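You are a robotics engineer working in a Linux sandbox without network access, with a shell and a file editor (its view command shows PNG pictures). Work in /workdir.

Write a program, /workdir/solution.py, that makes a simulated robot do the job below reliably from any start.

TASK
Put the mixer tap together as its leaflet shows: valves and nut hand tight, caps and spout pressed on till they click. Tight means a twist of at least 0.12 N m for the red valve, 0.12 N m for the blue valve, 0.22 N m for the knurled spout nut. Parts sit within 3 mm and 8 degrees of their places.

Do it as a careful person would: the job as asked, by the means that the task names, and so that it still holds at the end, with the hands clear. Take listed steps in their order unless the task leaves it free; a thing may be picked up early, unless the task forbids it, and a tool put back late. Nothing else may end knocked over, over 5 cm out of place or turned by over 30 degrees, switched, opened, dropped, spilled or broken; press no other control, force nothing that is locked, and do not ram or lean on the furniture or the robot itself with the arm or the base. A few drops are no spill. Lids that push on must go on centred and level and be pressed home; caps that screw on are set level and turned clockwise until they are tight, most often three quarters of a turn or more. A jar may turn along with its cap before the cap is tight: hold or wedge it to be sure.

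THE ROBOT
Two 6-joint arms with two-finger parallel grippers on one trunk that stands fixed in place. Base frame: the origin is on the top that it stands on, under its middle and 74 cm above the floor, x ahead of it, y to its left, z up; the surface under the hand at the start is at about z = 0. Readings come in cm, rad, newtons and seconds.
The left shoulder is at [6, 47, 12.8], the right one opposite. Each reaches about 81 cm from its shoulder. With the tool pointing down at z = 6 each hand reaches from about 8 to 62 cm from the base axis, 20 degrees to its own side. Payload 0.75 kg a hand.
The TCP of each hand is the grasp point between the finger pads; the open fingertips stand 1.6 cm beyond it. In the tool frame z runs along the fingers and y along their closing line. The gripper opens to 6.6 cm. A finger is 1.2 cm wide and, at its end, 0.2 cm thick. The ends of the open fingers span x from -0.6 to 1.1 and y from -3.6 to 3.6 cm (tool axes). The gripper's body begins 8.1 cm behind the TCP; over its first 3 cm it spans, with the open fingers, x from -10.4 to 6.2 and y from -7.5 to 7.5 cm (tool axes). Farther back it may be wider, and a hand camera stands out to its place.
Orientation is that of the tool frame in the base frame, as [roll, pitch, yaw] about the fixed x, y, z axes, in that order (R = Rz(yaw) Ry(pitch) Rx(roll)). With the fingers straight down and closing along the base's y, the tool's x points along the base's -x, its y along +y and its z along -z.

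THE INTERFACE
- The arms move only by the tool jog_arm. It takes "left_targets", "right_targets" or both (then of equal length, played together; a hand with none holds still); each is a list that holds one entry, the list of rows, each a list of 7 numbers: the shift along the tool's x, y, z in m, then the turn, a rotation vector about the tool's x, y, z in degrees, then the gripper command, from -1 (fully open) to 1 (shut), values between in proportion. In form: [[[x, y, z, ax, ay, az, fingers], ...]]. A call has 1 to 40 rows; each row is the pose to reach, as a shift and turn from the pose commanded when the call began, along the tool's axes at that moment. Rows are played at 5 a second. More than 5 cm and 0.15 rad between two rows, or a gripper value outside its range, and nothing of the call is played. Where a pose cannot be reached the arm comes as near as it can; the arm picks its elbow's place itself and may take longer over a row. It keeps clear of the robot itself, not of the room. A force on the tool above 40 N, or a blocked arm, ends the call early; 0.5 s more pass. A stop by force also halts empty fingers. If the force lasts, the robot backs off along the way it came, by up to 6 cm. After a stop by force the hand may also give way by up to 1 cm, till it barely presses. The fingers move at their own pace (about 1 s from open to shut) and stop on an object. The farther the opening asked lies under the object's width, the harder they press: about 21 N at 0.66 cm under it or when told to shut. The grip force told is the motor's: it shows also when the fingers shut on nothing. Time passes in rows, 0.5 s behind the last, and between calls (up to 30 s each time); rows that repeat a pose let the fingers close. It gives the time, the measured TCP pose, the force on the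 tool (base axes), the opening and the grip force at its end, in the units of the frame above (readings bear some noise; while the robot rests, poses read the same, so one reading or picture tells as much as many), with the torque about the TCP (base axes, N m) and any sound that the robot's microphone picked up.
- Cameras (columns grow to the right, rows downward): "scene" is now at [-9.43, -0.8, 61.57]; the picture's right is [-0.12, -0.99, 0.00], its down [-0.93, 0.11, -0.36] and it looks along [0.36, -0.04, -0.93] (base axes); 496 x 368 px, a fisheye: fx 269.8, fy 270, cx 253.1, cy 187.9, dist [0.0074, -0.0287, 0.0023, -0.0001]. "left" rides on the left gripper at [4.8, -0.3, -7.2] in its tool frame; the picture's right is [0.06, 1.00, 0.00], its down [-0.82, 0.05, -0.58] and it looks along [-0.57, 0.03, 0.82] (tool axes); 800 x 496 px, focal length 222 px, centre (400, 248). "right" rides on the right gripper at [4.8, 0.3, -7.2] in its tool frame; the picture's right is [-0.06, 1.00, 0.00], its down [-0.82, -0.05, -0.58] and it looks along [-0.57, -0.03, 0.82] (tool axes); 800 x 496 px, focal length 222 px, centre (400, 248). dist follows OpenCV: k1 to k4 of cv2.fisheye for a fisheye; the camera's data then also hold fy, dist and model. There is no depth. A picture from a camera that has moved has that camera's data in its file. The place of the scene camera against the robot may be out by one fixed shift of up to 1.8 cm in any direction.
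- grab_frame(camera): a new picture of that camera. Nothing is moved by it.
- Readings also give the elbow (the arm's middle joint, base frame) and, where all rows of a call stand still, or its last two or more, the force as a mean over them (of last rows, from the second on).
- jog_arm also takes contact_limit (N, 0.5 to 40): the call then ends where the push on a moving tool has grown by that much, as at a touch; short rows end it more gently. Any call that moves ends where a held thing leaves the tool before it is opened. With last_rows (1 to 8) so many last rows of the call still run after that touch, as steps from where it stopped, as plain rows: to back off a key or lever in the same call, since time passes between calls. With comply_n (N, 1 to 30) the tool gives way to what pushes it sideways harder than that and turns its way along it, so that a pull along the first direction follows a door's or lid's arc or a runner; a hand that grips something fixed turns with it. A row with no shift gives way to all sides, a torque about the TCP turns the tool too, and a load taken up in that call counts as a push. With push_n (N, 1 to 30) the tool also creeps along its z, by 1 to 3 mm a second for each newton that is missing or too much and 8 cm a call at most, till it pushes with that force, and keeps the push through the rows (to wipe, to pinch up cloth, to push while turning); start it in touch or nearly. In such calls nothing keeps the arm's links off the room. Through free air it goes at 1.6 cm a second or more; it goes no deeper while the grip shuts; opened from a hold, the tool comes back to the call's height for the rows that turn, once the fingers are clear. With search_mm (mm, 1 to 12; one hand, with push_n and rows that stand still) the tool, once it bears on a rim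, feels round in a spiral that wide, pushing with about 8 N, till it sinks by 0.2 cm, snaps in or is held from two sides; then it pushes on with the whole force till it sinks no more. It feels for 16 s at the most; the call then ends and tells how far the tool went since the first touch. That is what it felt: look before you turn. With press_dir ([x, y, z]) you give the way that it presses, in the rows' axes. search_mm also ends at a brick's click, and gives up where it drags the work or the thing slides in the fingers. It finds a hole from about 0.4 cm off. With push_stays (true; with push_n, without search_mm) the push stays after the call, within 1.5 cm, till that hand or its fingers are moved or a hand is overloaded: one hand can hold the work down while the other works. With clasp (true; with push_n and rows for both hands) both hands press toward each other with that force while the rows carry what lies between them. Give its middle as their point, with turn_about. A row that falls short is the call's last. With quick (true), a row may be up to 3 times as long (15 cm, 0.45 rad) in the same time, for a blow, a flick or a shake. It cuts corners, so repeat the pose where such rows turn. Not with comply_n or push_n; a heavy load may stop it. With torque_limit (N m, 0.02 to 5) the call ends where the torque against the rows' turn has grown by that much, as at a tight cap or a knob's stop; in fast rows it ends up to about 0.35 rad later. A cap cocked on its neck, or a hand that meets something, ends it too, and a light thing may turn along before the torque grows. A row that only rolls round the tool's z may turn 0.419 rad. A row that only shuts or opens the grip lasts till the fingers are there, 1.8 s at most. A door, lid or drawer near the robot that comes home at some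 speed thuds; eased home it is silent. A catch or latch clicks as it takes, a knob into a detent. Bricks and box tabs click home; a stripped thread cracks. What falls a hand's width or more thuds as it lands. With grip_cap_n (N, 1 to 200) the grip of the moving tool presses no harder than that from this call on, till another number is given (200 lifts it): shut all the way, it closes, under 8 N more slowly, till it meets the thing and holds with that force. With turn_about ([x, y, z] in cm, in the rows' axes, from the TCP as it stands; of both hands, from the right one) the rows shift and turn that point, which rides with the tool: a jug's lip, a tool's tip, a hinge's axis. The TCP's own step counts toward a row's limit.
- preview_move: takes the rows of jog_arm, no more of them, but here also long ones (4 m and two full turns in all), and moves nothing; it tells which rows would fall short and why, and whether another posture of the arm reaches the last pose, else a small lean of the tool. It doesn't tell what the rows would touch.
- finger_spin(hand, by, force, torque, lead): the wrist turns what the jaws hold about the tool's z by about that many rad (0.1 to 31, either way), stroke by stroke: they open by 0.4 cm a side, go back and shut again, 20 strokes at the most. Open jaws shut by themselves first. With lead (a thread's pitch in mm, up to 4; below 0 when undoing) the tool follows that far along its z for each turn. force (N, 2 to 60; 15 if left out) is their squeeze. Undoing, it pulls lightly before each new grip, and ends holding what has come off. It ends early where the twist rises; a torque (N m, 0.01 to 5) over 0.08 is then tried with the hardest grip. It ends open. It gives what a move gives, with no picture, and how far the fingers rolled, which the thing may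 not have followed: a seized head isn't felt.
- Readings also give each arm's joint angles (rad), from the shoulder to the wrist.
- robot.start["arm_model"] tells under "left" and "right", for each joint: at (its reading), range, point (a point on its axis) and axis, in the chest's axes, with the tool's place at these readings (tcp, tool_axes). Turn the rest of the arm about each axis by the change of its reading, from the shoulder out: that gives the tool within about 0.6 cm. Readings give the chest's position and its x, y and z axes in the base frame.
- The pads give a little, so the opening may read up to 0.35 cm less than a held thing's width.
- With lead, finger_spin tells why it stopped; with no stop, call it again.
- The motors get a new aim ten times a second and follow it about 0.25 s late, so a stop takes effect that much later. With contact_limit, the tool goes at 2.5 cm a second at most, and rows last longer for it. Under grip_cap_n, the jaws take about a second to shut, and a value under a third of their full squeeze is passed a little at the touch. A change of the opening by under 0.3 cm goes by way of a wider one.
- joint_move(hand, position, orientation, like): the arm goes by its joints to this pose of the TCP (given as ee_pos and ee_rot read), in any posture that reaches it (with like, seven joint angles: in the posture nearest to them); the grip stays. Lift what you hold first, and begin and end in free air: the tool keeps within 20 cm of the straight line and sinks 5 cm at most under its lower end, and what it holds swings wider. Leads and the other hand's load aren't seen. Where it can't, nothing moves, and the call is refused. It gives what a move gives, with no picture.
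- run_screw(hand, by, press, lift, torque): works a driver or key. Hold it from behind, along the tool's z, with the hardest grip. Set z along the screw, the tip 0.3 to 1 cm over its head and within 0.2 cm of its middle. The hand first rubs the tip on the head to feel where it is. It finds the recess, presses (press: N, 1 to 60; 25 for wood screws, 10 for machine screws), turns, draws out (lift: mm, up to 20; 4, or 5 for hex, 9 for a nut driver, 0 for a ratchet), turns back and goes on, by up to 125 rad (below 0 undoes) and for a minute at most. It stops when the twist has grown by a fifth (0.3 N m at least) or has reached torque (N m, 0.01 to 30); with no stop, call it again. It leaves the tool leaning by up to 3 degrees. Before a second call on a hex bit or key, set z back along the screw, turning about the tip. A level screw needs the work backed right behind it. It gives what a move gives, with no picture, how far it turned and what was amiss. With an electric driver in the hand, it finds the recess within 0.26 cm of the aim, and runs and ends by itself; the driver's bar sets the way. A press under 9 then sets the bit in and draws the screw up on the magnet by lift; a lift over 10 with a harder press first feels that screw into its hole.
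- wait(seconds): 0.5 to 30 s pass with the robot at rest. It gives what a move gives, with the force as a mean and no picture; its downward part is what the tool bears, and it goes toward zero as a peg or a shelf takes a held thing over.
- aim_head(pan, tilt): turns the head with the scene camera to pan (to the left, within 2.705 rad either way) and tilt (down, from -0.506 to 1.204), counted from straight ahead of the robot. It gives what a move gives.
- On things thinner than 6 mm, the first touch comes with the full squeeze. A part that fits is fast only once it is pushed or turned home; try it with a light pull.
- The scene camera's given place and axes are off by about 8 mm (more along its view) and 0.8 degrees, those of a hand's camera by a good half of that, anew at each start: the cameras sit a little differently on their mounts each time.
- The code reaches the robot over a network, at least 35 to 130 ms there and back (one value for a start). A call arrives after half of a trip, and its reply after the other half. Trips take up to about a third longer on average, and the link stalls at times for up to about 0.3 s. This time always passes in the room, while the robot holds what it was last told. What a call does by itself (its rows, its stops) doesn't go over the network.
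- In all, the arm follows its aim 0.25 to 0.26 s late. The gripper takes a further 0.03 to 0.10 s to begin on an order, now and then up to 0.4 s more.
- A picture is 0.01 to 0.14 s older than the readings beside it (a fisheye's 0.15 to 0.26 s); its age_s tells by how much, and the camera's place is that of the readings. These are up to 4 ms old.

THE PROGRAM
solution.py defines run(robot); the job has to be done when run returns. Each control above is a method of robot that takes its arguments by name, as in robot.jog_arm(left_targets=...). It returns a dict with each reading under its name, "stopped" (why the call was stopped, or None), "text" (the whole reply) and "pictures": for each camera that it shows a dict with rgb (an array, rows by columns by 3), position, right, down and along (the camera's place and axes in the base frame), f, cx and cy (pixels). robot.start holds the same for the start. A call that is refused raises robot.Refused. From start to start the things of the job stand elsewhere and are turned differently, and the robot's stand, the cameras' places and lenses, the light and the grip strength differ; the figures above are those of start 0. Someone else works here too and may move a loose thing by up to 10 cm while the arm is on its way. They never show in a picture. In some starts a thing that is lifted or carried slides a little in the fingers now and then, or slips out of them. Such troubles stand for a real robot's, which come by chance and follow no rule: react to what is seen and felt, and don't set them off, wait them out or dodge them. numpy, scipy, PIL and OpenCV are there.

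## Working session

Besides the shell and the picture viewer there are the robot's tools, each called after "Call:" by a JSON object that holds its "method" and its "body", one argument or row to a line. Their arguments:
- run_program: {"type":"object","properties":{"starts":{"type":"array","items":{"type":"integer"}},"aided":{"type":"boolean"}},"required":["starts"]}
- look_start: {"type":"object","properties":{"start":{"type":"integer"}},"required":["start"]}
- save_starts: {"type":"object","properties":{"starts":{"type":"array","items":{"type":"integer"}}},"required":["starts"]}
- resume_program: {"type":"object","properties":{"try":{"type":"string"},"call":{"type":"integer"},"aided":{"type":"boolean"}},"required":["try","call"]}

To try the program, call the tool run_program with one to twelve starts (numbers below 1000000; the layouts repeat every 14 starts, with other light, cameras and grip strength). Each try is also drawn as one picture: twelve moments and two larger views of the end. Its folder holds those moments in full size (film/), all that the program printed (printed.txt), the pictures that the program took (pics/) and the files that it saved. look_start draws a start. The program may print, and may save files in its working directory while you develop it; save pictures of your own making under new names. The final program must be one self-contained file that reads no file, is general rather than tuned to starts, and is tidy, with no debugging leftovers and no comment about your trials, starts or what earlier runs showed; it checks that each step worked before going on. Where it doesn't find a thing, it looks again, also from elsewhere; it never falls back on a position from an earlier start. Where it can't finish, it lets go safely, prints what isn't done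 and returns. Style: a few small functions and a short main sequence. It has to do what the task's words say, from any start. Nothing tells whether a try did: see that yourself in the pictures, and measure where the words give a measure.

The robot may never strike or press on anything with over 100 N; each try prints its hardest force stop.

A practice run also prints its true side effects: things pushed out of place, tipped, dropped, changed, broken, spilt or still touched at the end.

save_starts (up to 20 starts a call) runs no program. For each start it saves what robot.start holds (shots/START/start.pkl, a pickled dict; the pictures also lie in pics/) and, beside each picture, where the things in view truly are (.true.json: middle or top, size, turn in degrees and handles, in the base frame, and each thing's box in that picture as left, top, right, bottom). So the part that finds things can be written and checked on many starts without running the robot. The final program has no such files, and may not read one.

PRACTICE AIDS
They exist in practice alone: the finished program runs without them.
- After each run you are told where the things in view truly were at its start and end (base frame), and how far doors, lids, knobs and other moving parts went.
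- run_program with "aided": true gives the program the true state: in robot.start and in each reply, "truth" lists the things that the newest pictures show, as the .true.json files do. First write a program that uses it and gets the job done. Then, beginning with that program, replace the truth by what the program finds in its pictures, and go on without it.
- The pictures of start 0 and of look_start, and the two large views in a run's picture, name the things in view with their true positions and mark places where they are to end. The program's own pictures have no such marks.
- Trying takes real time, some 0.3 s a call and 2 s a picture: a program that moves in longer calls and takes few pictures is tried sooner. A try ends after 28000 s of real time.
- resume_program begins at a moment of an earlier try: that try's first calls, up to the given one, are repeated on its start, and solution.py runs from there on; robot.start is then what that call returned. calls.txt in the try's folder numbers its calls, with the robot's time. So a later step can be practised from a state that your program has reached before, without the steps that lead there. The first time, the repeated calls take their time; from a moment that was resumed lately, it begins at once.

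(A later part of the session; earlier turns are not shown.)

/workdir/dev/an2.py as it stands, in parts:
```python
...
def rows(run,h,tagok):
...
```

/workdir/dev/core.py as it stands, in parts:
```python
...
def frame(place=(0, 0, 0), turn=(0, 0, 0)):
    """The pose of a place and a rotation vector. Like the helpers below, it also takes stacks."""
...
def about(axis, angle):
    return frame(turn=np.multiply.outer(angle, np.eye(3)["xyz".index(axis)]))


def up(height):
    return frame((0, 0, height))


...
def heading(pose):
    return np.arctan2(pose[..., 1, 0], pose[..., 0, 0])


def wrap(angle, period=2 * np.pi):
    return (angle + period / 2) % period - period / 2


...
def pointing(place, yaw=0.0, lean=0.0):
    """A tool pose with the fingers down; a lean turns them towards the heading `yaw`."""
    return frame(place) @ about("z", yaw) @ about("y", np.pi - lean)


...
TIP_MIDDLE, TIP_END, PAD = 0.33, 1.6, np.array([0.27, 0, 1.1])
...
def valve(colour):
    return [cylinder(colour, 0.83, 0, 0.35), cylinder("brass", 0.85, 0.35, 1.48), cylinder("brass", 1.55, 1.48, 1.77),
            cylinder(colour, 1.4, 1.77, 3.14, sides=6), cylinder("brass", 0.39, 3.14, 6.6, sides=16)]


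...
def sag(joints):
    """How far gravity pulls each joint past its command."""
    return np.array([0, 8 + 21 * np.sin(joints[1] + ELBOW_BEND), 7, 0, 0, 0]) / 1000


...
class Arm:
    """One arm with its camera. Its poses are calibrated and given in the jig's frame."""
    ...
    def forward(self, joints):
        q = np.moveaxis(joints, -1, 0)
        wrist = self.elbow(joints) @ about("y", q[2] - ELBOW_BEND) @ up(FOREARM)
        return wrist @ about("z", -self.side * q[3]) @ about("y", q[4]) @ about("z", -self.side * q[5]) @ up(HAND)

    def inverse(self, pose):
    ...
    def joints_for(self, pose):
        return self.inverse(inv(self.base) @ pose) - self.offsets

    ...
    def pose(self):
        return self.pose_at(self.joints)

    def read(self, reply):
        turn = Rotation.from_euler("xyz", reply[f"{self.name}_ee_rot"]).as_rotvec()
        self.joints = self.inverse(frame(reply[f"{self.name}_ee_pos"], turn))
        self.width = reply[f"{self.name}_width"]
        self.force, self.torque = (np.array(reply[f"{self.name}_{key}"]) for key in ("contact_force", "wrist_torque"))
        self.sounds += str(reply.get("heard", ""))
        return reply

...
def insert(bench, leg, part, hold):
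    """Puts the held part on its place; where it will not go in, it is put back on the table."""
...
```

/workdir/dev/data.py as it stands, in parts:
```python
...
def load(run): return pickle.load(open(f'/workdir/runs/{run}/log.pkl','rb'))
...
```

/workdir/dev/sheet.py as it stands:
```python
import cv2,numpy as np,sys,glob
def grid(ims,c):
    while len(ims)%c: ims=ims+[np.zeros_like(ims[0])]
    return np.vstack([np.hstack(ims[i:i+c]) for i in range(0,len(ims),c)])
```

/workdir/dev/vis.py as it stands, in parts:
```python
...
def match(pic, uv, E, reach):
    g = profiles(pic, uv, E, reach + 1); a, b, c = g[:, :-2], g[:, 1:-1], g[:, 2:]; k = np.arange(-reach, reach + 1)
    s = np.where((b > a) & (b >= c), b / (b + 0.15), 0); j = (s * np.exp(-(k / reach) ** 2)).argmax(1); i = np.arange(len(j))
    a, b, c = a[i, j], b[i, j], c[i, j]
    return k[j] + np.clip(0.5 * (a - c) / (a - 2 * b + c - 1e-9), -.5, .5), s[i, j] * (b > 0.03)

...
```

```bash
cd /workdir
cut -c1-170 runs/017_start12/notes.txt | grep -v "located\|tap \|grip \|mount\|jig" | head -150
```

```text
76 130s plate+0: STEP cover plate 0.00
76 130s plate+0: LEG 1.18 right [-12.65 -1.15 0.05] 0.18
88 176s plate+0: hold 0.51 299 [0.09 -0.02 0.07 0.10 -0.82 -0.11]
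92 182s plate+0: hop [-0.13 -0.05] 4.47 | true [-0.10 -0.10 4.40] tilt 0 yaw -90.00
93 183s plate+0: step [-0.12 -0.04] 3.35 | true [-0.10 -0.10 3.30] tilt 0 yaw -90.00
94 184s plate+0: step [-0.12 -0.06] 2.65 | true [-0.10 -0.10 2.60] tilt 1 yaw -90.00
100 188s plate+0: seen [0.53 0.30 0.16] [-0.10 -0.11 0.05] 0.23 | true [-0.10 -0.10 2.50] tilt 0 yaw -90.00
100 188s seat+9: STEP valve seat 9.00
100 188s seat+9: LEG 19.45 left [8.00 5.56 0.08] 10.00
110 208s seat+9: TROUBLE the hand does not get down to the valve seat
125 229s seat+9: found valve seat 0.64 [8.06 5.51 0.05] 0.00
125 229s seat+9: LEG 19.46 right [12.01 -2.11 0.06] 18.00
138 278s seat+9: hold 0.66 45 [0.03 0.02 0.04 0.01 -0.42 -0.00]
141 282s seat+9: hop [0.01 -0.09] 6.09 | true [0.10 0.00 5.90] tilt 0 yaw 101.00
142 283s seat+9: step [0.01 -0.01] 5.97 | true [0.10 0.10 5.80] tilt 0 yaw 102.00
148 287s seat+9: seen [0.29 0.30 0.24] [0.16 -0.05 1.48] 1.03 | true [0.00 0.00 3.60] tilt 0 yaw 116.00
148 287s seat-9: STEP valve seat -9.00
148 287s seat-9: LEG 20.38 right [8.06 5.51 0.05] 20.00
162 309s seat-9: hold 0.66 42 [-0.00 0.01 0.00 0.02 0.75 0.01]
165 313s seat-9: hop [-0.09 -0.07] 6.17 | true [0.00 -0.10 6.20] tilt 1 yaw -7.00
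168 316s seat-9: hop [-0.00 -0.03] 5.85 | true [0.10 0.00 5.80] tilt 0 yaw -7.00
174 321s seat-9: seen [0.32 0.32 0.31] [-0.00 0.10 1.44] 0.37 | true [0.00 0.00 3.60] tilt 0 yaw -20.00
174 321s limiter+0: STEP flow limiter 0.00
174 321s limiter+0: LEG 18.08 right [11.11 -14.94 0.03] 0.00
186 336s limiter+0: hold 0.58 41 [0.02 0.01 0.05 -0.00 -0.26 -0.00]
189 340s limiter+0: hop [-0.07 -0.11] 6.33 | true [0.00 -0.20 6.30] tilt 0 yaw -173.00
192 344s limiter+0: hop [-0.11 0.07] 6.09 | true [-0.10 0.00 6.10] tilt 0 yaw -173.00
193 345s limiter+0: step [-0.10 0.09] 5.75 | true [-0.10 0.00 5.80] tilt 0 yaw -173.00
199 348s limiter+0: seen [0.20 0.19 0.16] [-0.01 0.04 -0.02] 0.26 | true [-0.10 0.00 3.60] tilt 0 yaw 178.00
199 348s ring+9: STEP seal ring 9.00
199 348s ring+9: LEG 6.45 left [8.41 31.78 1.44] 0.00
212 370s ring+9: hold 0.57 112 [-0.00 0.01 0.00 -0.03 -0.18 0.00]
215 375s ring+9: hop [-0.13 -0.16] 6.43 | true [-0.10 -0.10 6.40] tilt 1 yaw -136.00
218 378s ring+9: hop [0.02 0.05] 6.37 | true [0.00 0.10 6.30] tilt 1 yaw -135.00
221 382s ring+9: hop [0.19 -0.18] 6.47 | true [0.20 -0.20 6.40] tilt 1 yaw -136.00
224 385s ring+9: hop [0.00 0.04] 6.12 | true [0.00 0.10 6.10] tilt 1 yaw -136.00
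230 389s ring+9: seen [0.48 0.48 0.48] [-0.01 0.04 0.01] 0.39 | true [0.00 0.10 6.10] tilt 0 yaw -136.00
230 389s ring+0: STEP seal ring 0.00
230 389s ring+0: LEG 12.12 left [8.54 18.43 1.46] 10.00
243 411s ring+0: hold 0.57 118 [0.03 0.00 0.09 0.01 0.63 -0.00]
246 415s ring+0: hop [-0.02 0.10] 6.18 | true [-0.10 0.00 6.10] tilt 1 yaw 26.00
252 419s ring+0: seen [0.43 0.44 0.42] [-0.02 0.04 0.14] 2.59 | true [0.00 0.00 6.10] tilt 0 yaw 27.00
252 419s ring-9: STEP seal ring -9.00
252 419s ring-9: LEG inf None [8.79 24.33 1.45] None
252 419s ring-9: to table 11.30 left [-12.00 3.00 0.00] 0.00
265 442s ring-9: hold 0.71 121 [-0.02 0.01 -0.06 0.00 -0.14 0.01]
282 468s ring-9: hold 0.68 118 [-0.05 0.01 -0.04 -0.04 0.02 0.03]
285 472s ring-9: hop [0.08 -0.07] 6.26 | true [0.10 -0.10 6.30] tilt 1 yaw 158.00
288 476s ring-9: hop [0.05 -0.10] 6.38 | true [0.00 -0.20 6.50] tilt 2 yaw 157.00
291 479s ring-9: hop [0.05 -0.16] 6.26 | true [0.00 -0.20 6.40] tilt 1 yaw 158.00
294 483s ring-9: hop [-0.04 0.12] 6.19 | true [-0.10 0.00 6.30] tilt 1 yaw 158.00
300 487s ring-9: seen [0.44 0.44 0.44] [-0.07 0.06 0.12] 1.27 | true [0.00 0.00 6.10] tilt 0 yaw 157.00
300 487s valve+9: STEP red valve 9.00
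300 487s valve+9: LEG 0.51 left [-20.07 5.73 0.08] 0.01
314 510s valve+9: hold 0.50 122 [-0.11 0.02 0.05 -0.00 -0.81 -0.01]
317 515s valve+9: hop [-0.16 0.14] 6.19 | true [-0.20 0.20 6.40] tilt 1 yaw 90.00
320 518s valve+9: hop [-0.15 -0.04] 6.09 | true [-0.20 0.00 6.30] tilt 1 yaw 90.00
323 522s valve+9: hop [-0.07 0.22] 6.21 | true [-0.10 0.30 6.40] tilt 1 yaw 90.00
326 525s valve+9: hop [-0.04 0.27] 6.20 | true [-0.10 0.30 6.40] tilt 1 yaw 90.00
329 529s valve+9: hop [-0.19 0.02] 6.16 | true [-0.30 0.10 6.40] tilt 1 yaw 90.00
332 532s valve+9: hop [-0.24 -0.17] 6.20 | true [-0.30 -0.10 6.40] tilt 1 yaw 90.00
335 536s valve+9: hold 0.49 122 [-0.02 0.00 0.02 -0.01 0.08 -0.01]
338 540s valve+9: hop [0.02 0.01] 6.03 | true [0.00 0.10 6.30] tilt 1 yaw 90.00
339 541s valve+9: step [0.07 -0.08] 5.35 | true [0.00 0.00 5.60] tilt 0 yaw 90.00
345 545s valve+9: seen [0.55 0.56 0.35] [0.02 -0.03 0.49] 1.48 | true [0.00 0.00 5.60] tilt 0 yaw 90.00
355 565s valve+9: roll 4.18 [0.01] 2.31 [-0.03 -0.04 -0.12] | true [0.00 0.00 5.50] tilt 0 yaw -151.00
362 580s valve+9: roll 8.36 [0.04] 2.31 [-0.07 -0.01 -0.09] | true [0.00 0.00 5.40] tilt 0 yaw -31.00
369 595s valve+9: roll 12.54 [0.06] 2.32 [0.00 -0.04 -0.53] | true [0.00 0.00 5.30] tilt 0 yaw 90.00
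376 609s valve+9: roll 16.72 [0.06] 2.28 [0.05 -0.02 -0.31] | true [0.00 0.00 5.10] tilt 0 yaw -150.00
386 624s valve+9: roll 18.81 [0.23 0.21 0.27 0.37] 2.29 [0.04 -0.08 -0.17] | true [0.00 0.00 5.10] tilt 0 yaw 90.00
388 627s valve-9: STEP blue valve -9.00
388 627s valve-9: LEG 0.31 right [2.95 -32.40 0.04] 0.02
401 649s valve-9: hold 0.58 118 [0.01 -0.00 0.26 0.20 0.44 0.01]
404 653s valve-9: hop [0.09 0.01] 6.12 | true [0.10 0.10 6.20] tilt 2 yaw -120.00
405 654s valve-9: step [0.16 0.12] 6.09 | true [0.10 0.10 6.20] tilt 0 yaw -121.00
408 657s valve-9: hop [0.01 0.01] 5.81 | true [0.00 0.10 5.90] tilt 2 yaw -120.00
414 662s valve-9: seen [0.48 0.55 0.38] [0.01 0.07 0.57] 0.87 | true [0.00 0.00 5.60] tilt 0 yaw -120.00
424 682s valve-9: roll 4.18 [0.03] 2.29 [-0.02 0.08 -0.10] | true [0.00 0.00 5.50] tilt 0 yaw 0.00
431 697s valve-9: roll 8.37 [0.05] 2.28 [-0.02 0.01 -0.17] | true [0.00 0.00 5.40] tilt 0 yaw 119.00
438 711s valve-9: roll 12.55 [0.07] 2.26 [0.01 0.01 0.15] | true [0.00 0.00 5.30] tilt 0 yaw -121.00
445 726s valve-9: roll 16.73 [0.04] 2.28 [-0.02 0.04 -0.11] | true [0.00 0.00 5.10] tilt 0 yaw -1.00
455 741s valve-9: roll 18.80 [0.22 0.25 0.21 0.31] 2.27 [0.06 0.02 -0.22] | true [0.00 0.00 5.10] tilt 0 yaw -120.00
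457 743s nut+0: STEP spout nut 0.00
457 743s nut+0: LEG 0.58 right [-26.33 -8.05 -0.17] 0.02
469 760s nut+0: hold 0.47 163 [-0.05 0.02 0.03 0.14 0.03 -0.00]
472 765s nut+0: hop [-0.09 -0.01] 6.17 | true [-0.10 -0.10 6.30] tilt 1 yaw -117.00
473 766s nut+0: step [-0.01 -0.02] 5.22 | true [-0.10 -0.10 5.30] tilt 1 yaw -117.00
474 767s nut+0: step [-0.01 0.01] 4.68 | true [0.00 0.00 4.80] tilt 2 yaw -117.00
480 771s nut+0: seen [0.54 0.25 0.17] [0.07 0.08 0.24] 0.99 | true [0.00 0.00 4.70] tilt 0 yaw -117.00
491 792s nut+0: roll 4.18 [0.03] 4.32 [0.02 -0.05 -0.16] | true [0.00 0.00 4.60] tilt 0 yaw 4.00
498 807s nut+0: roll 8.36 [0.06] 4.30 [-0.01 -0.03 -0.50] | true [0.00 0.00 4.40] tilt 0 yaw 126.00
505 822s nut+0: roll 12.54 [0.04] 4.25 [-0.09 0.10 -0.02] | true [0.00 0.00 4.30] tilt 0 yaw -108.00
512 837s nut+0: roll 16.73 [0.08] 4.21 [-0.04 0.01 -0.12] | true [0.00 0.00 4.20] tilt 0 yaw 14.00
521 852s nut+0: roll 19.19 [0.33 0.32 0.45] 4.24 [0.02 0.03 0.17] | true [0.00 0.00 4.10] tilt 0 yaw -125.00
523 854s shroud+9: STEP valve shroud 9.00
523 854s shroud+9: LEG 0.44 left [-11.92 20.44 0.04] 0.01
536 876s shroud+9: hold 0.45 145 [0.00 -0.00 0.02 0.29 -0.13 0.01]
540 882s shroud+9: hop [0.02 -0.15] 7.01 | true [-0.10 -0.30 7.00] tilt 1 yaw 136.00
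543 885s shroud+9: hop [0.24 -0.23] 7.11 | true [0.10 -0.30 7.00] tilt 1 yaw 136.00
546 889s shroud+9: hop [0.08 0.01] 6.80 | true [0.00 -0.10 6.80] tilt 1 yaw 136.00
549 892s shroud+9: hop [0.11 -0.18] 7.00 | true [0.00 -0.30 6.90] tilt 1 yaw 136.00
552 896s shroud+9: hop [-0.08 -0.20] 7.04 | true [-0.20 -0.30 7.00] tilt 1 yaw 136.00
555 899s shroud+9: hop [-0.09 0.25] 7.03 | true [-0.20 0.10 7.00] tilt 1 yaw 136.00
558 903s shroud+9: hold 0.46 145 [-0.00 0.00 0.01 0.11 0.17 0.01]
562 909s shroud+9: hop [0.04 -0.01] 6.85 | true [-0.10 -0.10 6.80] tilt 1 yaw 136.00
565 913s shroud+9: hop [0.14 -0.08] 6.98 | true [0.10 -0.20 6.90] tilt 1 yaw 136.00
568 916s shroud+9: hop [0.16 0.02] 6.94 | true [0.10 -0.10 6.90] tilt 1 yaw 136.00
571 920s shroud+9: hop [-0.18 0.13] 7.02 | true [-0.20 0.00 6.90] tilt 1 yaw 136.00
574 923s shroud+9: hop [-0.01 0.02] 6.87 | true [-0.10 -0.10 6.80] tilt 1 yaw 136.00
577 927s shroud+9: hop [0.03 0.03] 6.83 | true [0.00 -0.10 6.80] tilt 0 yaw 136.00
580 931s shroud+9: hold 0.47 144 [-0.01 0.00 0.01 0.11 0.09 0.01]
584 937s shroud+9: hop [-0.10 -0.16] 7.09 | true [-0.20 -0.30 7.10] tilt 0 yaw 136.00
587 941s shroud+9: hop [0.07 -0.08] 6.89 | true [0.00 -0.20 6.80] tilt 1 yaw 136.00
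590 944s shroud+9: hop [-0.04 0.13] 6.80 | true [-0.10 0.00 6.80] tilt 0 yaw 136.00
593 948s shroud+9: hop [0.01 -0.01] 6.80 | true [-0.10 -0.10 6.80] tilt 1 yaw 136.00
596 951s shroud+9: hop [-0.08 -0.06] 6.91 | true [-0.20 -0.20 6.90] tilt 1 yaw 136.00
599 955s shroud+9: hop [-0.04 -0.29] 7.12 | true [-0.10 -0.40 7.10] tilt 1 yaw 136.00
602 962s shroud+9: hold 0.39 143 [-0.04 -0.00 0.10 0.11 0.13 -0.00]
606 966s shroud+9: TROUBLE the valve shroud did not go in
608 968s shroud+9: LEG 0.44 left [-11.95 19.01 0.00] 0.00
620 984s shroud+9: hold 0.48 141 [0.04 -0.00 -0.01 0.30 0.02 0.01]
624 990s shroud+9: hop [-0.06 0.04] 6.85 | true [-0.10 -0.10 6.80] tilt 0 yaw 135.00
627 993s shroud+9: hop [0.02 0.28] 6.57 | true [0.00 0.20 6.50] tilt 1 yaw 135.00
628 994s shroud+9: step [0.02 0.12] 5.85 | true [0.00 0.00 5.80] tilt 0 yaw 135.00
629 995s shroud+9: step [0.06 0.07] 4.96 | true [0.00 -0.10 4.90] tilt 0 yaw 135.00
630 996s shroud+9: step [-0.04 0.18] 4.10 | true [-0.10 0.10 4.00] tilt 0 yaw 135.00
636 1000s shroud+9: seen [0.52 0.30 0.23] [-0.04 -0.05 0.10] 1.71 | true [0.00 0.10 3.80] tilt 0 yaw 134.00
636 1000s shroud-9: STEP valve shroud -9.00
636 1000s shroud-9: LEG 0.62 right [-25.03 12.25 0.06] 0.01
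651 1027s shroud-9: hold 0.43 146 [0.00 0.00 0.23 0.08 3.48 -0.01]
655 1034s shroud-9: hop [-0.01 -0.02] 6.62 | true [0.10 0.00 6.40] tilt 1 yaw -61.00
656 1034s shroud-9: step [-0.02 -0.08] 5.73 | true [0.10 -0.10 5.50] tilt 0 yaw -61.00
657 1036s shroud-9: step [-0.13 -0.05] 5.07 | true [0.00 0.00 4.80] tilt 1 yaw -61.00
658 1036s shroud-9: step [0.02 0.01] 4.39 | true [0.10 0.00 4.20] tilt 0 yaw -61.00
659 1037s shroud-9: step [0.02 0.08] 4.01 | true [0.10 0.10 3.80] tilt 0 yaw -61.00
665 1042s shroud-9: seen [0.48 0.28 0.17] [0.01 0.17 0.25] 0.92 | true [0.10 0.10 3.80] tilt 0 yaw -61.00
665 1042s handle+9: STEP cross handle 9.00
665 1042s handle+9: LEG 0.77 left [-17.58 29.19 -0.02] 0.01
679 1066s handle+9: hold 0.45 162 [0.00 0.03 -0.08 -0.06 0.69 0.15]
682 1070s handle+9: hop [-0.08 0.04] 11.37 | true [0.00 0.20 11.40] tilt 2 yaw 0.00
683 1071s handle+9: step [-0.07 -0.03] 10.50 | true [0.00 0.10 10.50] tilt 2 yaw 0.00
684 1072s handle+9: step [-0.08 -0.03] 9.75 | true [0.00 0.10 9.70] tilt 2 yaw 0.00
685 1072s handle+9: step [-0.05 -0.02] 9.13 | true [0.00 0.10 9.10] tilt 2 yaw 0.00
691 1077s handle+9: seen [0.41 0.21 0.20] [-0.12 0.06 -0.15] 0.87 | true [0.00 0.10 8.80] tilt 0 yaw -2.00
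691 1077s handle-9: STEP cross handle -9.00
691 1077s handle-9: LEG inf None [-2.33 26.06 0.01] None
691 1077s handle-9: to table 0.17 left [-13.00 6.00 0.00] 0.00
703 1094s handle-9: hold 0.37 159 [0.03 0.02 -0.02 0.04 -0.12 -0.07]
721 1124s handle-9: hold 0.36 154 [-0.21 0.04 -0.06 0.06 -0.30 0.05]
724 1128s handle-9: hop [-0.02 0.03] 11.43 | true [0.00 -0.10 11.40] tilt 1 yaw -90.00
```

```bash
cd /workdir; cut -c1-150 runs/017_start12/notes.txt | grep -v "located\|tap \|grip \|mount\|jig" | sed -n '151,300p' | cut -d' ' -f1,3- | sed 's/ yaw.*//' | grep -v " step "; echo; grep "valve-9" runs/017_start1/notes.txt | head -20 | cut -c1-150; grep "valve-9" runs/017_start7/notes.txt | head -20 | cut -c1-150
```

```text
734 handle-9: seen [0.34 0.22 0.18] [0.02 0.10 -0.13] 0.82 | true [0.00 0.00 8.80] tilt 0
734 cap+9: STEP red index cap 9.00
734 cap+9: LEG 3.41 right [-5.07 -35.06 0.05] 20.00
748 cap+9: hold 0.68 32 [-0.08 0.00 0.01 0.00 -0.45 0.00]
751 cap+9: hop [0.05 0.09] 11.51 | true [0.10 0.20 11.70] tilt 0
754 cap+9: hop [0.06 0.02] 11.32 | true [0.10 0.10 11.50] tilt 0
755 cap+9: press  | true [0.10 0.20 11.10] tilt 12
756 cap+9: press  | true [0.10 0.10 10.70] tilt 10
757 cap+9: press  | true [0.10 0.10 10.70] tilt 8
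760 cap+9: hold 0.69 32 [-0.03 -0.00 -0.11 -0.01 0.06 -0.00]
763 cap+9: hop [0.23 -0.02] 11.31 | true [0.30 0.10 11.40] tilt 8
764 cap+9: press  | true [0.40 0.30 11.00] tilt 18
765 cap+9: press  | true [0.40 0.40 10.60] tilt 31
766 cap+9: press  | true [0.40 0.40 10.60] tilt 32
769 cap+9: hold 0.58 32 [-0.10 0.01 -0.12 -0.01 0.02 -0.00]
772 cap+9: hop [0.07 0.05] 11.30 | true [0.20 0.20 10.90] tilt 34
773 cap+9: press  | true [0.20 0.30 10.60] tilt 33
774 cap+9: press  | true [0.30 0.40 10.60] tilt 33
775 cap+9: press  | true [0.30 0.40 10.60] tilt 33
779 cap+9: hold 0.71 31 [0.06 -0.00 -0.06 -0.00 0.07 0.00]
783 cap+9: TROUBLE the red index cap did not go in
785 cap+9: LEG 3.45 right [-11.96 -12.81 0.00] 20.00
798 cap+9: hold 0.74 31 [-0.06 0.00 -0.03 -0.01 -0.01 0.00]
801 cap+9: hop [0.00 -0.14] 11.14 | true [0.00 0.00 11.40] tilt 0
802 cap+9: press snap | true [0.00 0.00 10.80] tilt 0
808 cap+9: seen [0.43 0.42 0.38] [-0.08 -0.03 -0.01] 0.41 | true [0.00 0.00 10.90] tilt 0
808 cap-9: STEP blue index cap -9.00
808 cap-9: LEG 0.44 right [-13.09 -41.36 -0.03] 0.00
823 cap-9: hold 0.66 33 [-0.03 0.02 0.06 -0.01 -0.19 -0.00]
826 cap-9: hop [-0.18 0.04] 11.45 | true [-0.20 -0.10 11.60] tilt 1
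829 cap-9: hop [-0.22 -0.03] 11.44 | true [-0.20 -0.20 11.60] tilt 1
832 cap-9: hop [0.11 -0.19] 11.43 | true [0.10 -0.30 11.60] tilt 0
835 cap-9: hop [-0.07 -0.06] 11.44 | true [-0.10 -0.20 11.60] tilt 1
838 cap-9: hop [-0.03 -0.06] 11.39 | true [-0.10 -0.20 11.50] tilt 0
839 cap-9: press  | true [0.00 0.00 11.00] tilt 0
840 cap-9: press snap | true [0.00 0.00 10.80] tilt 0
846 cap-9: seen [0.56 0.45 0.26] [-0.02 0.10 -0.07] 0.21 | true [0.00 0.00 10.90] tilt 0
846 spout+0: STEP spout 0.00
846 spout+0: LEG 1.43 right [5.02 -22.48 0.54] 9.99
859 spout+0: hold 0.40 147 [0.10 0.03 -0.09 0.17 0.22 0.28]
862 spout+0: hop [0.07 -0.16] 7.27 | true [-4.20 0.00 7.30] tilt 0
865 spout+0: hop [-0.07 -0.14] 7.23 | true [-4.30 -0.10 7.20] tilt 1
868 spout+0: hop [0.19 0.15] 7.27 | true [-4.10 0.30 7.30] tilt 1
871 spout+0: hop [0.17 0.23] 7.29 | true [-4.10 0.30 7.30] tilt 0
874 spout+0: hop [-0.13 0.04] 7.15 | true [-4.40 0.10 7.20] tilt 1
877 spout+0: hop [0.06 -0.03] 7.28 | true [-4.20 0.10 7.30] tilt 0
880 spout+0: hold 0.42 148 [0.16 -0.03 -0.03 -0.07 1.59 0.09]
883 spout+0: hop [-0.12 -0.06] 6.65 | true [-4.50 0.10 6.60] tilt 2
885 spout+0: press snap | true [-4.50 0.10 5.10] tilt 2
891 spout+0: seen [0.33 0.21 0.22] [-0.14 0.08 -0.07] 0.81 | true [-4.70 0.00 5.10] tilt 0

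515 748s valve-9: STEP blue valve -9.00
515 748s valve-9: LEG 3.54 right [10.91 2.29 0.01] 26.00
518 757s valve-9: located 0.66 [0.10 0.18 -0.14]
520 759s valve-9: located 0.61 [0.03 0.02 -0.01]
525 766s valve-9: TROUBLE the fingers missed the blue valve
539 784s valve-9: found blue valve 0.57 [10.97 2.43 -0.11] 0.01
539 784s valve-9: LEG 3.40 right [10.97 2.43 -0.11] 19.99
542 796s valve-9: located 0.60 [-0.02 -0.01 -0.05]
544 798s valve-9: located 0.60 [-0.01 0.01 -0.05]
549 804s valve-9: TROUBLE the fingers missed the blue valve
564 827s valve-9: found blue valve 0.59 [10.93 2.48 -0.15] 0.01
564 827s valve-9: LEG 3.55 right [10.93 2.48 -0.15] 25.99
566 834s valve-9: located 0.70 [0.06 0.05 -0.06]
568 836s valve-9: located 0.66 [0.01 0.01 0.02]
573 842s valve-9: TROUBLE the fingers missed the blue valve
587 862s valve-9: found blue valve 0.57 [10.97 2.44 -0.08] 0.01
587 862s valve-9: LEG 3.56 right [10.97 2.44 -0.08] 26.00
589 871s valve-9: located 0.68 [0.08 0.07 -0.08]
591 872s valve-9: located 0.70 [0.02 0.02 -0.06]
596 879s valve-9: TROUBLE the fingers missed the blue valve
380 576s valve-9: STEP blue valve -9.00
380 576s valve-9: LEG 0.32 right [-14.64 -18.29 0.01] 0.00
383 585s valve-9: located 0.05 [-0.54 -0.99 -0.00]
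383 585s valve-9: TROUBLE the blue valve is not where it was
397 603s valve-9: found blue valve 0.51 [-16.52 -18.64 1.94] 104.00
397 603s valve-9: LEG 96.87 right [-16.52 -18.64 1.94] 74.00
397 603s valve-9: to table 30.76 right [-17.75 -9.75 2.92] 44.00
399 611s valve-9: located 0.58 [0.01 0.07 -0.16]
401 613s valve-9: located 0.55 [0.01 0.02 0.03]
406 618s valve-9: grip 2.88 [0.08 0.00 0.05]
410 628s valve-9: hold 0.46 162 [-0.06 0.02 0.01 -0.09 0.29 0.36]
414 632s valve-9: TROUBLE the blue valve has been turned over
429 654s valve-9: found blue valve 0.57 [-16.01 -8.06 1.93] 104.01
429 654s valve-9: LEG 1.45 right [-16.01 -8.06 1.93] 82.01
429 654s valve-9: to table 3.61 right [-16.26 -7.93 1.12] 10.01
431 663s valve-9: located 0.60 [-0.08 -0.04 -0.17]
433 665s valve-9: located 0.59 [0.02 -0.00 -0.03]
438 670s valve-9: grip 2.46 [0.00 0.00 -0.14]
442 680s valve-9: hold 0.46 150 [0.05 0.04 -0.03 0.03 1.07 -0.30]
449 692s valve-9: located 0.58 [-0.62 0.21 -0.10]
```

```bash
cd /workdir; cat > dev/summ.py <<'E'
"""short digest of the notes of some runs"""
import sys,re,glob,collections
for d in sorted(glob.glob(f'/workdir/runs/{sys.argv[1]}*')):
    L=[l.rstrip() for l in open(d+'/notes.txt')]; hops=collections.OrderedDict()
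    for l in L:
        m=re.match(r'\d+ \d+s (\S+): (\w+)',l)
        if m and m[1]!='survey': hops[m[1]]=hops.get(m[1],0)+(m[2]=='hop')
    print(d.split('/')[-1],' '.join(f'{k[:2]}{v}' for k,v in hops.items()))
    for l in L:
        if any(w in l for w in sys.argv[2:]): print('    ',l[:170])
E
python dev/summ.py 017 TROUBLE | grep -v "missed the blue"; python - <<'E'
import sys; sys.path.insert(0,'/workdir/dev')
from data import *
L=load('017_start1')
for c in L['calls']:
    if c['tag']=='valve-9' and c['name']=='jog_arm' and c['kw'].get('right_targets',c['kw'].get('left_targets'))[0][-1][-1]==1: print(c['n'],c['r']['right_width'],c['r']['left_width'],c['r']['right_ee_pos'],[ (t['centre'],t['yaw'],t['tilt']) for t in c['r']['truth'] if t['name']=='blue valve'])
L=load('017_start12')
for c in L['calls'][106:112]: print(c['n'],c['name'],c['r'].get('left_ee_pos'),c['r'].get('left_contact_force'),c['r'].get('stopped'),c['r'].get('left_joint angles'))
E
```

```text
017_start1 pl1 se2 se2 li1 ri20 ri1 ri9 va14 va0
     287 432s ring+9: TROUBLE the seal ring did not go in
017_start12 pl1 se1 se2 li2 ri4 ri1 ri4 va7 va2 nu1 sh20 sh1 ha1 ha1 ca5 ca5 sp7
     110 208s seat+9: TROUBLE the hand does not get down to the valve seat
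     606 966s shroud+9: TROUBLE the valve shroud did not go in
     783 1221s cap+9: TROUBLE the red index cap did not go in
017_start7 pl1 se1 se1 li1 ri10 ri1 ri4 va2 va1 nu1 sh1 sh1 ha1 ha1 ca2 ca1 sp1
     383 585s valve-9: TROUBLE the blue valve is not where it was
     414 632s valve-9: TROUBLE the blue valve has been turned over
525 2.96 6.59 [49.59, -2.76, 3.33] [([49.2, -1.7, 3.3], -110.0, 0)]
549 2.95 6.59 [49.01, -3.01, 3.17] [([49.2, -1.6, 3.3], -111.0, 0)]
573 2.93 6.59 [49.46, -2.86, 3.21] [([49.2, -1.6, 3.3], -112.0, 0)]
596 2.96 6.59 [49.59, -2.82, 3.21] [([49.2, -1.7, 3.3], -114.0, 0)]
620 2.96 6.59 [49.05, -3.05, 2.92] [([49.3, -1.7, 3.3], -115.0, 0)]
644 2.98 6.59 [49.65, -2.86, 3.1] [([49.3, -1.7, 3.3], -116.0, 0)]
668 2.96 6.59 [49.08, -3.12, 2.88] [([49.4, -1.7, 3.3], -120.0, 0)]
693 2.98 6.59 [49.13, -3.14, 2.94] [([49.4, -1.8, 3.3], -122.0, 1)]
106 grab_frame None None None None
107 jog_arm [45.97, 2.24, 3.9] [9.2, -10.7, -0.3] None [0.855, 0.932, 0.0, 0.71, -0.044, 1.375, -2.471]
108 jog_arm [45.9, 2.27, 3.88] [0.6, -0.7, -3.2] None [0.857, 0.932, 0.0, 0.712, -0.044, 1.377, -2.471]
109 jog_arm [46.22, 2.6, 2.73] [4.1, -4.6, 1.3] None [0.852, 0.932, 0.0, 0.754, -0.051, 1.332, -2.463]
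110 jog_arm [46.38, 1.86, 3.62] [-8.5, 9.5, -2.0] None [0.855, 0.941, 0.0, 0.705, -0.042, 1.349, -2.463]
111 jog_arm [46.33, 1.81, 3.66] [-8.5, 9.2, -1.8] None [0.855, 0.942, 0.0, 0.702, -0.04, 1.353, -2.463]
```

```bash
cd /workdir; export OMP_NUM_THREADS=1 OPENBLAS_NUM_THREADS=1; cat > dev/t.py <<'E'
from off import *
from core import *
L=load('017_start12'); st=[s for s in L['states'] if s['tag']=='seat+9'][0]
a=Arm.__new__(Arm); vars(a).update(st['arms'][0])
for c in L['calls'][100:112]:
    if c['name']!='jog_arm' or 'left_targets' not in c['kw']: continue
    a.read(c['r']); rows=np.array(c['kw']['left_targets'][0])
    print(c['n'],len(rows),(rows[-1,:3]*100).round(2),rows[-1,3:6].round(2),'|',(a.joints*1000).round(),a.pose[:3,3],np.array(c['r']['left_joint angles'])[[0,1,3,4,5,6]]*1000)
p=a.pose.copy()
T=pointing((8.06,5.51,1.35),heading(p@about('y',np.pi)),np.radians(10))@frame(-PAD)
for h in (1.8,.7,0): print((a.joints_for(up(h)@T)*1000).round(),(up(h)@T)[:3,3])
E
python dev/t.py; sed -n '/^100 /,/^110 /p' runs/017_start12/notes.txt | cut -c1-120
```

```text
102 23 [-21.26 -18.42   0.14] [-10.59  -0.92 143.49] | [  809.   279.  1019.   -36.  1743. -2013.] [-0.63 18.6  28.18] [  810.   279.  1019.   -38.  1742. -2012.]
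103 15 [ 0.31 11.35 23.68] [-1.82  1.6  28.05] | [  883.   792.   930.   -54.  1293. -2425.] [5.01 6.46 5.2 ] [  883.   791.   930.   -54.  1292. -2424.]
105 5 [2.43 0.14 1.22] [ 0.16 -0.51  0.98] | [  854.   934.   682.   -44.  1392. -2468.] [7.78 5.58 4.49] [  853.   934.   684.   -44.  1391. -2468.]
107 2 [-0.12  0.37 -1.51] [-0.96  1.11  0.38] | [  856.   934.   709.   -44.  1378. -2469.] [7.5  5.7  3.71] [  855.   932.   710.   -44.  1375. -2471.]
108 1 [0. 0. 0.] [0. 0. 0.] | [  857.   931.   715.   -44.  1376. -2472.] [7.43 5.73 3.69] [  857.   932.   712.   -44.  1377. -2471.]
109 2 [-0.24 -0.77  2.84] [ 1.5  -1.13 -0.92] | [  851.   931.   754.   -51.  1333. -2462.] [7.74 6.05 2.55] [  852.   932.   754.   -51.  1332. -2463.]
110 2 [ 0.05  1.04 -0.43] [-1.34  0.59  0.35] | [  854.   940.   709.   -42.  1347. -2463.] [7.89 5.31 3.43] [  855.   941.   705.   -42.  1349. -2463.]
111 1 [0. 0. 0.] [0. 0. 0.] | [  855.   943.   701.   -38.  1354. -2464.] [7.84 5.26 3.47] [  855.   942.   702.   -40.  1353. -2463.]
[  790.  1192.   204.   153.  1907. -2519.] [7.99 5.53 4.28]
[  790.  1209.   204.   152.  1890. -2520.] [7.99 5.53 3.18]
[  790.  1220.   204.   152.  1880. -2521.] [7.99 5.53 2.48]
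100 188s plate+0: tap 0.45 592 [0.07 0.00 -0.01]
100 188s plate+0: seen [0.53 0.30 0.16] [-0.10 -0.11 0.05] 0.23 | true [-0.10 -0.10 2.50] tilt 0 yaw -90.00
100 188s seat+9: STEP valve seat 9.00
100 188s seat+9: LEG 19.45 left [8.00 5.56 0.08] 10.00
104 202s seat+9: located 0.71 [0.06 0.00 0.06]
106 204s seat+9: located 0.71 [0.02 -0.01 -0.04]
110 208s seat+9: TROUBLE the hand does not get down to the valve seat
```

```bash
cd /workdir; export OMP_NUM_THREADS=1 OPENBLAS_NUM_THREADS=1; cat > dev/t.py <<'E'
from off import *
from core import *
L=load('017_start12'); st=[s for s in L['states'] if s['tag']=='seat+9'][0]
a=Arm.__new__(Arm); vars(a).update(st['arms'][0])
a.read(L['calls'][0]['r']); cmd=a.forward(a.joints-sag(a.joints)/3); last=None
for c in L['calls'][:112]:
    if c['name']!='jog_arm' or 'left_targets' not in c['kw']: continue
    a.read(c['r']); rows=np.array(c['kw']['left_targets'][0]); cmd=cmd@frame(rows[-1,:3]*100,np.radians(rows[-1,3:6])); q=a.inverse(cmd)
    if c['n']>100 or c['n']%5==0: print(c['n'],len(rows),'cmd',(q*1000).round(),'read',(a.joints*1000).round(),'diff',((a.joints-q)*1000).round(),c['r']['text'][:0])
print(L['calls'][109]['r']['text'][:700])
E
python dev/t.py
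```

```text
10 5 cmd [ 789.  133. 1420. -120. 1340.  442.] read [ 783.  127. 1435. -116. 1336.  444.] diff [-6. -6. 15.  4. -5.  2.] 
20 10 cmd [ 1282.  -408.  1986.    59.  1575. -1254.] read [ 1280.  -403.  1986.    54.  1573. -1249.] diff [-3.  5. -0. -6. -2.  5.] 
25 13 cmd [ 641. -326. 1860.   54. 1619. 2146.] read [ 640. -337. 1866.   59. 1623. 2132.] diff [ -1. -11.   6.   5.   4. -14.] 
30 14 cmd [ 941.  648.  892.   24. 1695. -392.] read [ 944.  645.  895.   19. 1696. -385.] diff [ 3. -2.  3. -4.  1.  7.] 
40 19 cmd [ 400. -524. 1885.   50. 1803.   97.] read [ 388. -506. 1871.   61. 1802.   84.] diff [-12.  18. -14.  12.  -1. -13.] 
102 23 cmd [  814.   294.   997.   -41.  1746. -2016.] read [  809.   279.  1019.   -36.  1743. -2013.] diff [ -5. -15.  21.   5.  -3.   3.] 
103 15 cmd [  879.   798.   912.   -54.  1289. -2421.] read [  883.   792.   930.   -54.  1293. -2425.] diff [ 4. -6. 18. -0.  3. -4.] 
105 5 cmd [  851.   934.   683.   -45.  1390. -2472.] read [  854.   934.   682.   -44.  1392. -2468.] diff [ 3.  1. -1.  1.  2.  4.] 
107 2 cmd [  858.   891.   717.   -45.  1373. -2472.] read [  856.   934.   709.   -44.  1378. -2469.] diff [-2. 43. -9.  1.  5.  2.] 
108 1 cmd [  858.   891.   717.   -45.  1373. -2472.] read [  857.   931.   715.   -44.  1376. -2472.] diff [-1. 40. -3.  1.  3.  0.] 
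109 2 cmd [  851.   930.   736.   -53.  1347. -2458.] read [  851.   931.   754.   -51.  1333. -2462.] diff [  1.   1.  18.   2. -14.  -3.] 
110 2 cmd [  860.   940.   703.   -42.  1348. -2458.] read [  854.   940.   709.   -42.  1347. -2463.] diff [-6. -0.  6.  0. -1. -5.] 
111 1 cmd [  860.   940.   703.   -42.  1348. -2458.] read [  855.   943.   701.   -38.  1354. -2464.] diff [-6.  3. -2.  4.  6. -5.] 
time: 206.8
left_ee_pos: [46.22, 2.6, 2.73]
left_ee_rot: [3.103, -0.128, -0.178]
left_contact_force: [4.1, -4.6, 1.3]
left_wrist_torque: [0.09, 0.13, 0.0]
left_width: 3.49
left_grasp_force: 0.0
left_joint angles: [0.852, 0.932, 0.0, 0.754, -0.051, 1.332, -2.463]
left_elbow: [24.06, 26.03, 26.07]
right_ee_pos: [24.51, -37.62, 27.8]
right_ee_rot: [3.112, -0.031, -2.759]
right_contact_force: [2.0, 0.6, 0.9]
right_wrist_torque: [0.0, -0.04, -0.01]
right_width: 6.37
right_grasp_force: 0.1
right_joint angles: [0.44, -0.466, 0.0, 1.854, 0.031, 1.785, 0.065]
right_elbow: [-1.45, -50.63, 42.03]
left joints allow a turn about the tool's z of: [0.524, -5.411]
chest position: [0.01, 0.01, 12.78]
chest a
```

```bash
cd /workdir; for k in 1 7; do grep "ring[+-]9\|valve+9" runs/017_start$k/notes.txt | grep "hop\|step\|seen\|LEG\|hold\| tap " | cut -d' ' -f3- | sed 's/ yaw.*//; s/| true//; s/tilt //' | awk '{printf "%s%s", $0, (NR%2?"   ||  ":"\n")}' | sed 's/0\.\([0-9]\)0/.\1/g; s/0\./\./g; s/ring//g; s/valve/v/g'; echo; done
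```

```text
+9: LEG 12.87 left [8.89 31.37 1.44] .0   ||  +9: hold .59 120 [.02 -.0 .03 .02 .68 -.0]
+9: tap .53 462 [.04 .01 -.02]   ||  +9: hop [-.05 -.13] 6.40  [.0 -.1 6.40] 0
+9: hop [-.01 -.09] 6.35  [.0 -.1 6.40] 0   ||  +9: hop [.13 -.08] 6.45  [.2 -.1 6.40] 1
+9: hop [-.05 -.05] 6.39  [.0 .0 6.40] 1   ||  +9: hop [-.19 -.08] 6.42  [-.1 -.1 6.40] 0
+9: hop [-.14 -.02] 6.38  [-.1 .0 6.40] 0   ||  +9: hold .62 120 [.0 .0 .01 .02 .4 .02]
+9: tap .54 474 [.05 .03 -.01]   ||  +9: hop [.13 -.15] 6.44  [.2 -.1 6.40] 1
+9: hop [.14 -.04] 6.44  [.2 .0 6.50] 1   ||  +9: hop [.2 .0] 6.44  [.3 .0 6.40] 0
+9: hop [-.11 -.06] 6.33  [-.1 .0 6.40] 0   ||  +9: hop [-.11 -.06] 6.29  [-.1 .0 6.30] 1
+9: hop [-.1 -.07] 6.43  [.0 .0 6.40] 1   ||  +9: hold .61 120 [-.0 -.0 -.0 .02 .27 .01]
+9: tap .54 472 [.03 .05 .01]   ||  +9: hop [.06 .07] 6.56  [.1 .1 6.60] 1
+9: hop [.01 .18] 6.40  [.0 .2 6.40] 1   ||  +9: hop [.18 .03] 6.39  [.2 .1 6.40] 0
+9: hop [.13 -.06] 6.53  [.2 .0 6.60] 1   ||  +9: hop [.02 .05] 6.36  [.1 .1 6.40] 1
+9: hop [-.15 .08] 6.37  [-.1 .1 6.40] 1   ||  +9: hold .69 121 [.01 .0 -.01 .0 .07 -.01]
+9: LEG 1.05 left [-7.00 31.98 .0] .0   ||  +9: hold .58 121 [-.04 -.0 .01 .01 .5 .01]
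+9: tap .53 458 [.03 .04 .0]   ||  +9: hop [-.15 -.08] 6.31  [-.1 .0 6.30] 2
+9: hop [-.07 .07] 6.12  [.0 .1 6.10] 2   ||  +9: tap .52 435 [.0 .07 .12]
+9: tap .58 483 [.04 .03 .01]   ||  +9: seen [.52 .52 .51] [-.02 .07 -.02] .81  [.0 .1 6.10] 0
-9: LEG inf None [8.98 18.77 1.39] None   ||  -9: hold .7 120 [.03 -.01 .07 .01 .7 .01]
-9: hold .68 117 [-.02 .01 .11 -.03 1.18 .0]   ||  -9: tap .53 437 [.04 .02 .01]
-9: hop [.08 -.07] 6.44  [.1 -.1 6.40] 1   ||  -9: hop [-.06 .06] 6.30  [-.1 .0 6.20] 2
-9: hop [.05 .27] 6.47  [.1 .2 6.40] 1   ||  -9: hop [-.04 .02] 6.31  [.0 -.1 6.30] 1
-9: hop [.18 .01] 6.46  [.2 -.1 6.40] 2   ||  -9: hop [-.12 .06] 6.36  [-.1 .0 6.30] 1
-9: hold .7 114 [-.01 -.0 .02 -.01 .31 .0]   ||  -9: tap .53 446 [.06 .01 .07]
-9: hop [.07 .14] 6.29  [.1 .0 6.30] 1   ||  -9: hop [.08 .01] 6.54  [.1 -.1 6.60] 2
-9: hop [-.03 .05] 6.12  [.0 .0 6.20] 1   ||  -9: tap .52 426 [.02 -.03 .13]
-9: tap .57 454 [.02 .05 .03]   ||  -9: seen [.45 .47 .46] [.01 -.0 .09] 2.31  [.0 .0 6.10] 0
v+9: LEG .65 left [-22.95 .02 .0] .0   ||  v+9: hold .47 135 [.03 -.01 .01 -.26 .08 -.02]
v+9: tap .51 467 [.08 .05 .0]   ||  v+9: hop [.07 -.0] 6.29  [.1 .2 6.60] 1
v+9: hop [-.07 -.12] 6.42  [-.1 .1 6.70] 1   ||  v+9: hop [-.05 -.02] 6.52  [-.1 .2 6.80] 1
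v+9: hop [-.26 .14] 6.12  [-.3 .3 6.40] 1   ||  v+9: step [-.08 -.09] 5.94  [-.1 .0 6.20] 5
v+9: hop [-.08 -.13] 5.92  [-.1 .0 6.20] 6   ||  v+9: hop [-.22 -.07] 5.98  [-.2 .0 6.20] 6
v+9: hold .44 141 [-.03 .0 -.13 .02 5.07 -.04]   ||  v+9: tap .52 477 [.07 .0 -.0]
v+9: hop [-.08 -.1] 6.20  [-.1 .0 6.40] 2   ||  v+9: hop [.03 .04] 6.05  [.0 .1 6.30] 2
v+9: hop [.17 -.09] 6.04  [.1 .0 6.20] 1   ||  v+9: hop [.09 .14] 6.18  [.1 .3 6.40] 1
v+9: hop [.03 .14] 6.17  [.0 .3 6.40] 1   ||  v+9: hop [.02 -.2] 6.72  [.0 .0 6.90] 1
v+9: hold .51 142 [.01 .0 .01 .04 1.60 -.02]   ||  v+9: tap .52 492 [.07 .03 .11]
v+9: hop [-.19 -.07] 6.15  [-.2 .1 6.50] 1   ||  v+9: hop [-.1 -.07] 5.92  [-.1 .1 6.30] 1
v+9: step [-.02 -.1] 5.45  [.0 .1 5.80] 0   ||  v+9: tap .48 497 [.05 .02 .15]
v+9: tap .51 573 [.11 .01 .14]   ||  v+9: seen [.49 .52 .32] [-.03 -.02 .48] 1.60  [.0 .0 5.60] 0

+9: LEG 8.62 left [8.61 18.99 1.48] .0   ||  +9: hold .59 126 [-.04 .0 .09 -.02 .45 .01]
+9: tap .47 473 [.06 -.04 .06]   ||  +9: hop [.06 -.05] 6.28  [.1 .0 6.30] 1
+9: hop [.09 -.03] 6.33  [.1 .0 6.40] 1   ||  +9: hop [.22 .15] 6.40  [.3 .2 6.40] 0
+9: hop [-.05 .07] 6.28  [.0 .1 6.30] 1   ||  +9: hop [.02 .1] 6.33  [.1 .1 6.30] 1
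+9: hop [-.15 .01] 6.33  [-.1 .0 6.30] 1   ||  +9: hold .57 125 [-.01 .0 .03 .0 .0 .01]
+9: tap .46 459 [.02 -.05 .04]   ||  +9: hop [.07 .06] 6.26  [.0 .1 6.30] 1
+9: hop [-.05 .13] 6.34  [-.1 .2 6.40] 1   ||  +9: hop [.24 -.02] 6.40  [.2 .0 6.40] 2
+9: hop [-.03 -.01] 6.18  [.0 .0 6.20] 0   ||  +9: tap .46 627 [.04 .02 .11]
+9: tap .51 563 [.02 -.01 .05]   ||  +9: seen [.37 .36 .36] [-.07 -.01 .01] .77  [.0 .0 6.10] 0
-9: LEG inf None [8.96 31.21 1.47] None   ||  -9: hold .75 124 [-.02 .01 -.01 -.05 .3 .0]
-9: hold .57 123 [-.03 .02 .07 -.04 .72 -.0]   ||  -9: tap .46 375 [.03 .02 .02]
-9: hop [-.05 -.06] 6.28  [.0 -.1 6.30] 1   ||  -9: hop [-.0 -.2] 6.37  [.0 -.3 6.40] 1
-9: hop [.11 -.15] 6.38  [.1 -.2 6.40] 1   ||  -9: hop [-.04 -.02] 6.13  [.0 -.1 6.10] 2
-9: tap .51 449 [-.03 -.02 .14]   ||  -9: tap .51 392 [-.02 .03 -.0]
-9: seen [.32 .29 .27] [.08 .02 -.2] .56  [.0 -.1 6.10] 0   ||  v+9: LEG .81 right [-2.67 -22.27 .04] .02
v+9: hold .47 124 [-.09 -.01 .19 -.09 -.29 -.01]   ||  v+9: tap .45 756 [-.01 .08 .1]
v+9: hop [.13 .02] 6.20  [.0 .0 6.50] 0   ||  v+9: hop [.06 -.07] 5.92  [-.1 -.1 6.20] 0
v+9: step [.15 -.0] 5.29  [.0 .0 5.60] 0   ||  v+9: tap .44 887 [.02 .07 .06]
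v+9: tap .44 798 [.06 .11 .16]   ||  v+9: seen [.45 .46 .31] [.02 -.0 .48] 1.13  [.0 .0 5.60] 0
```

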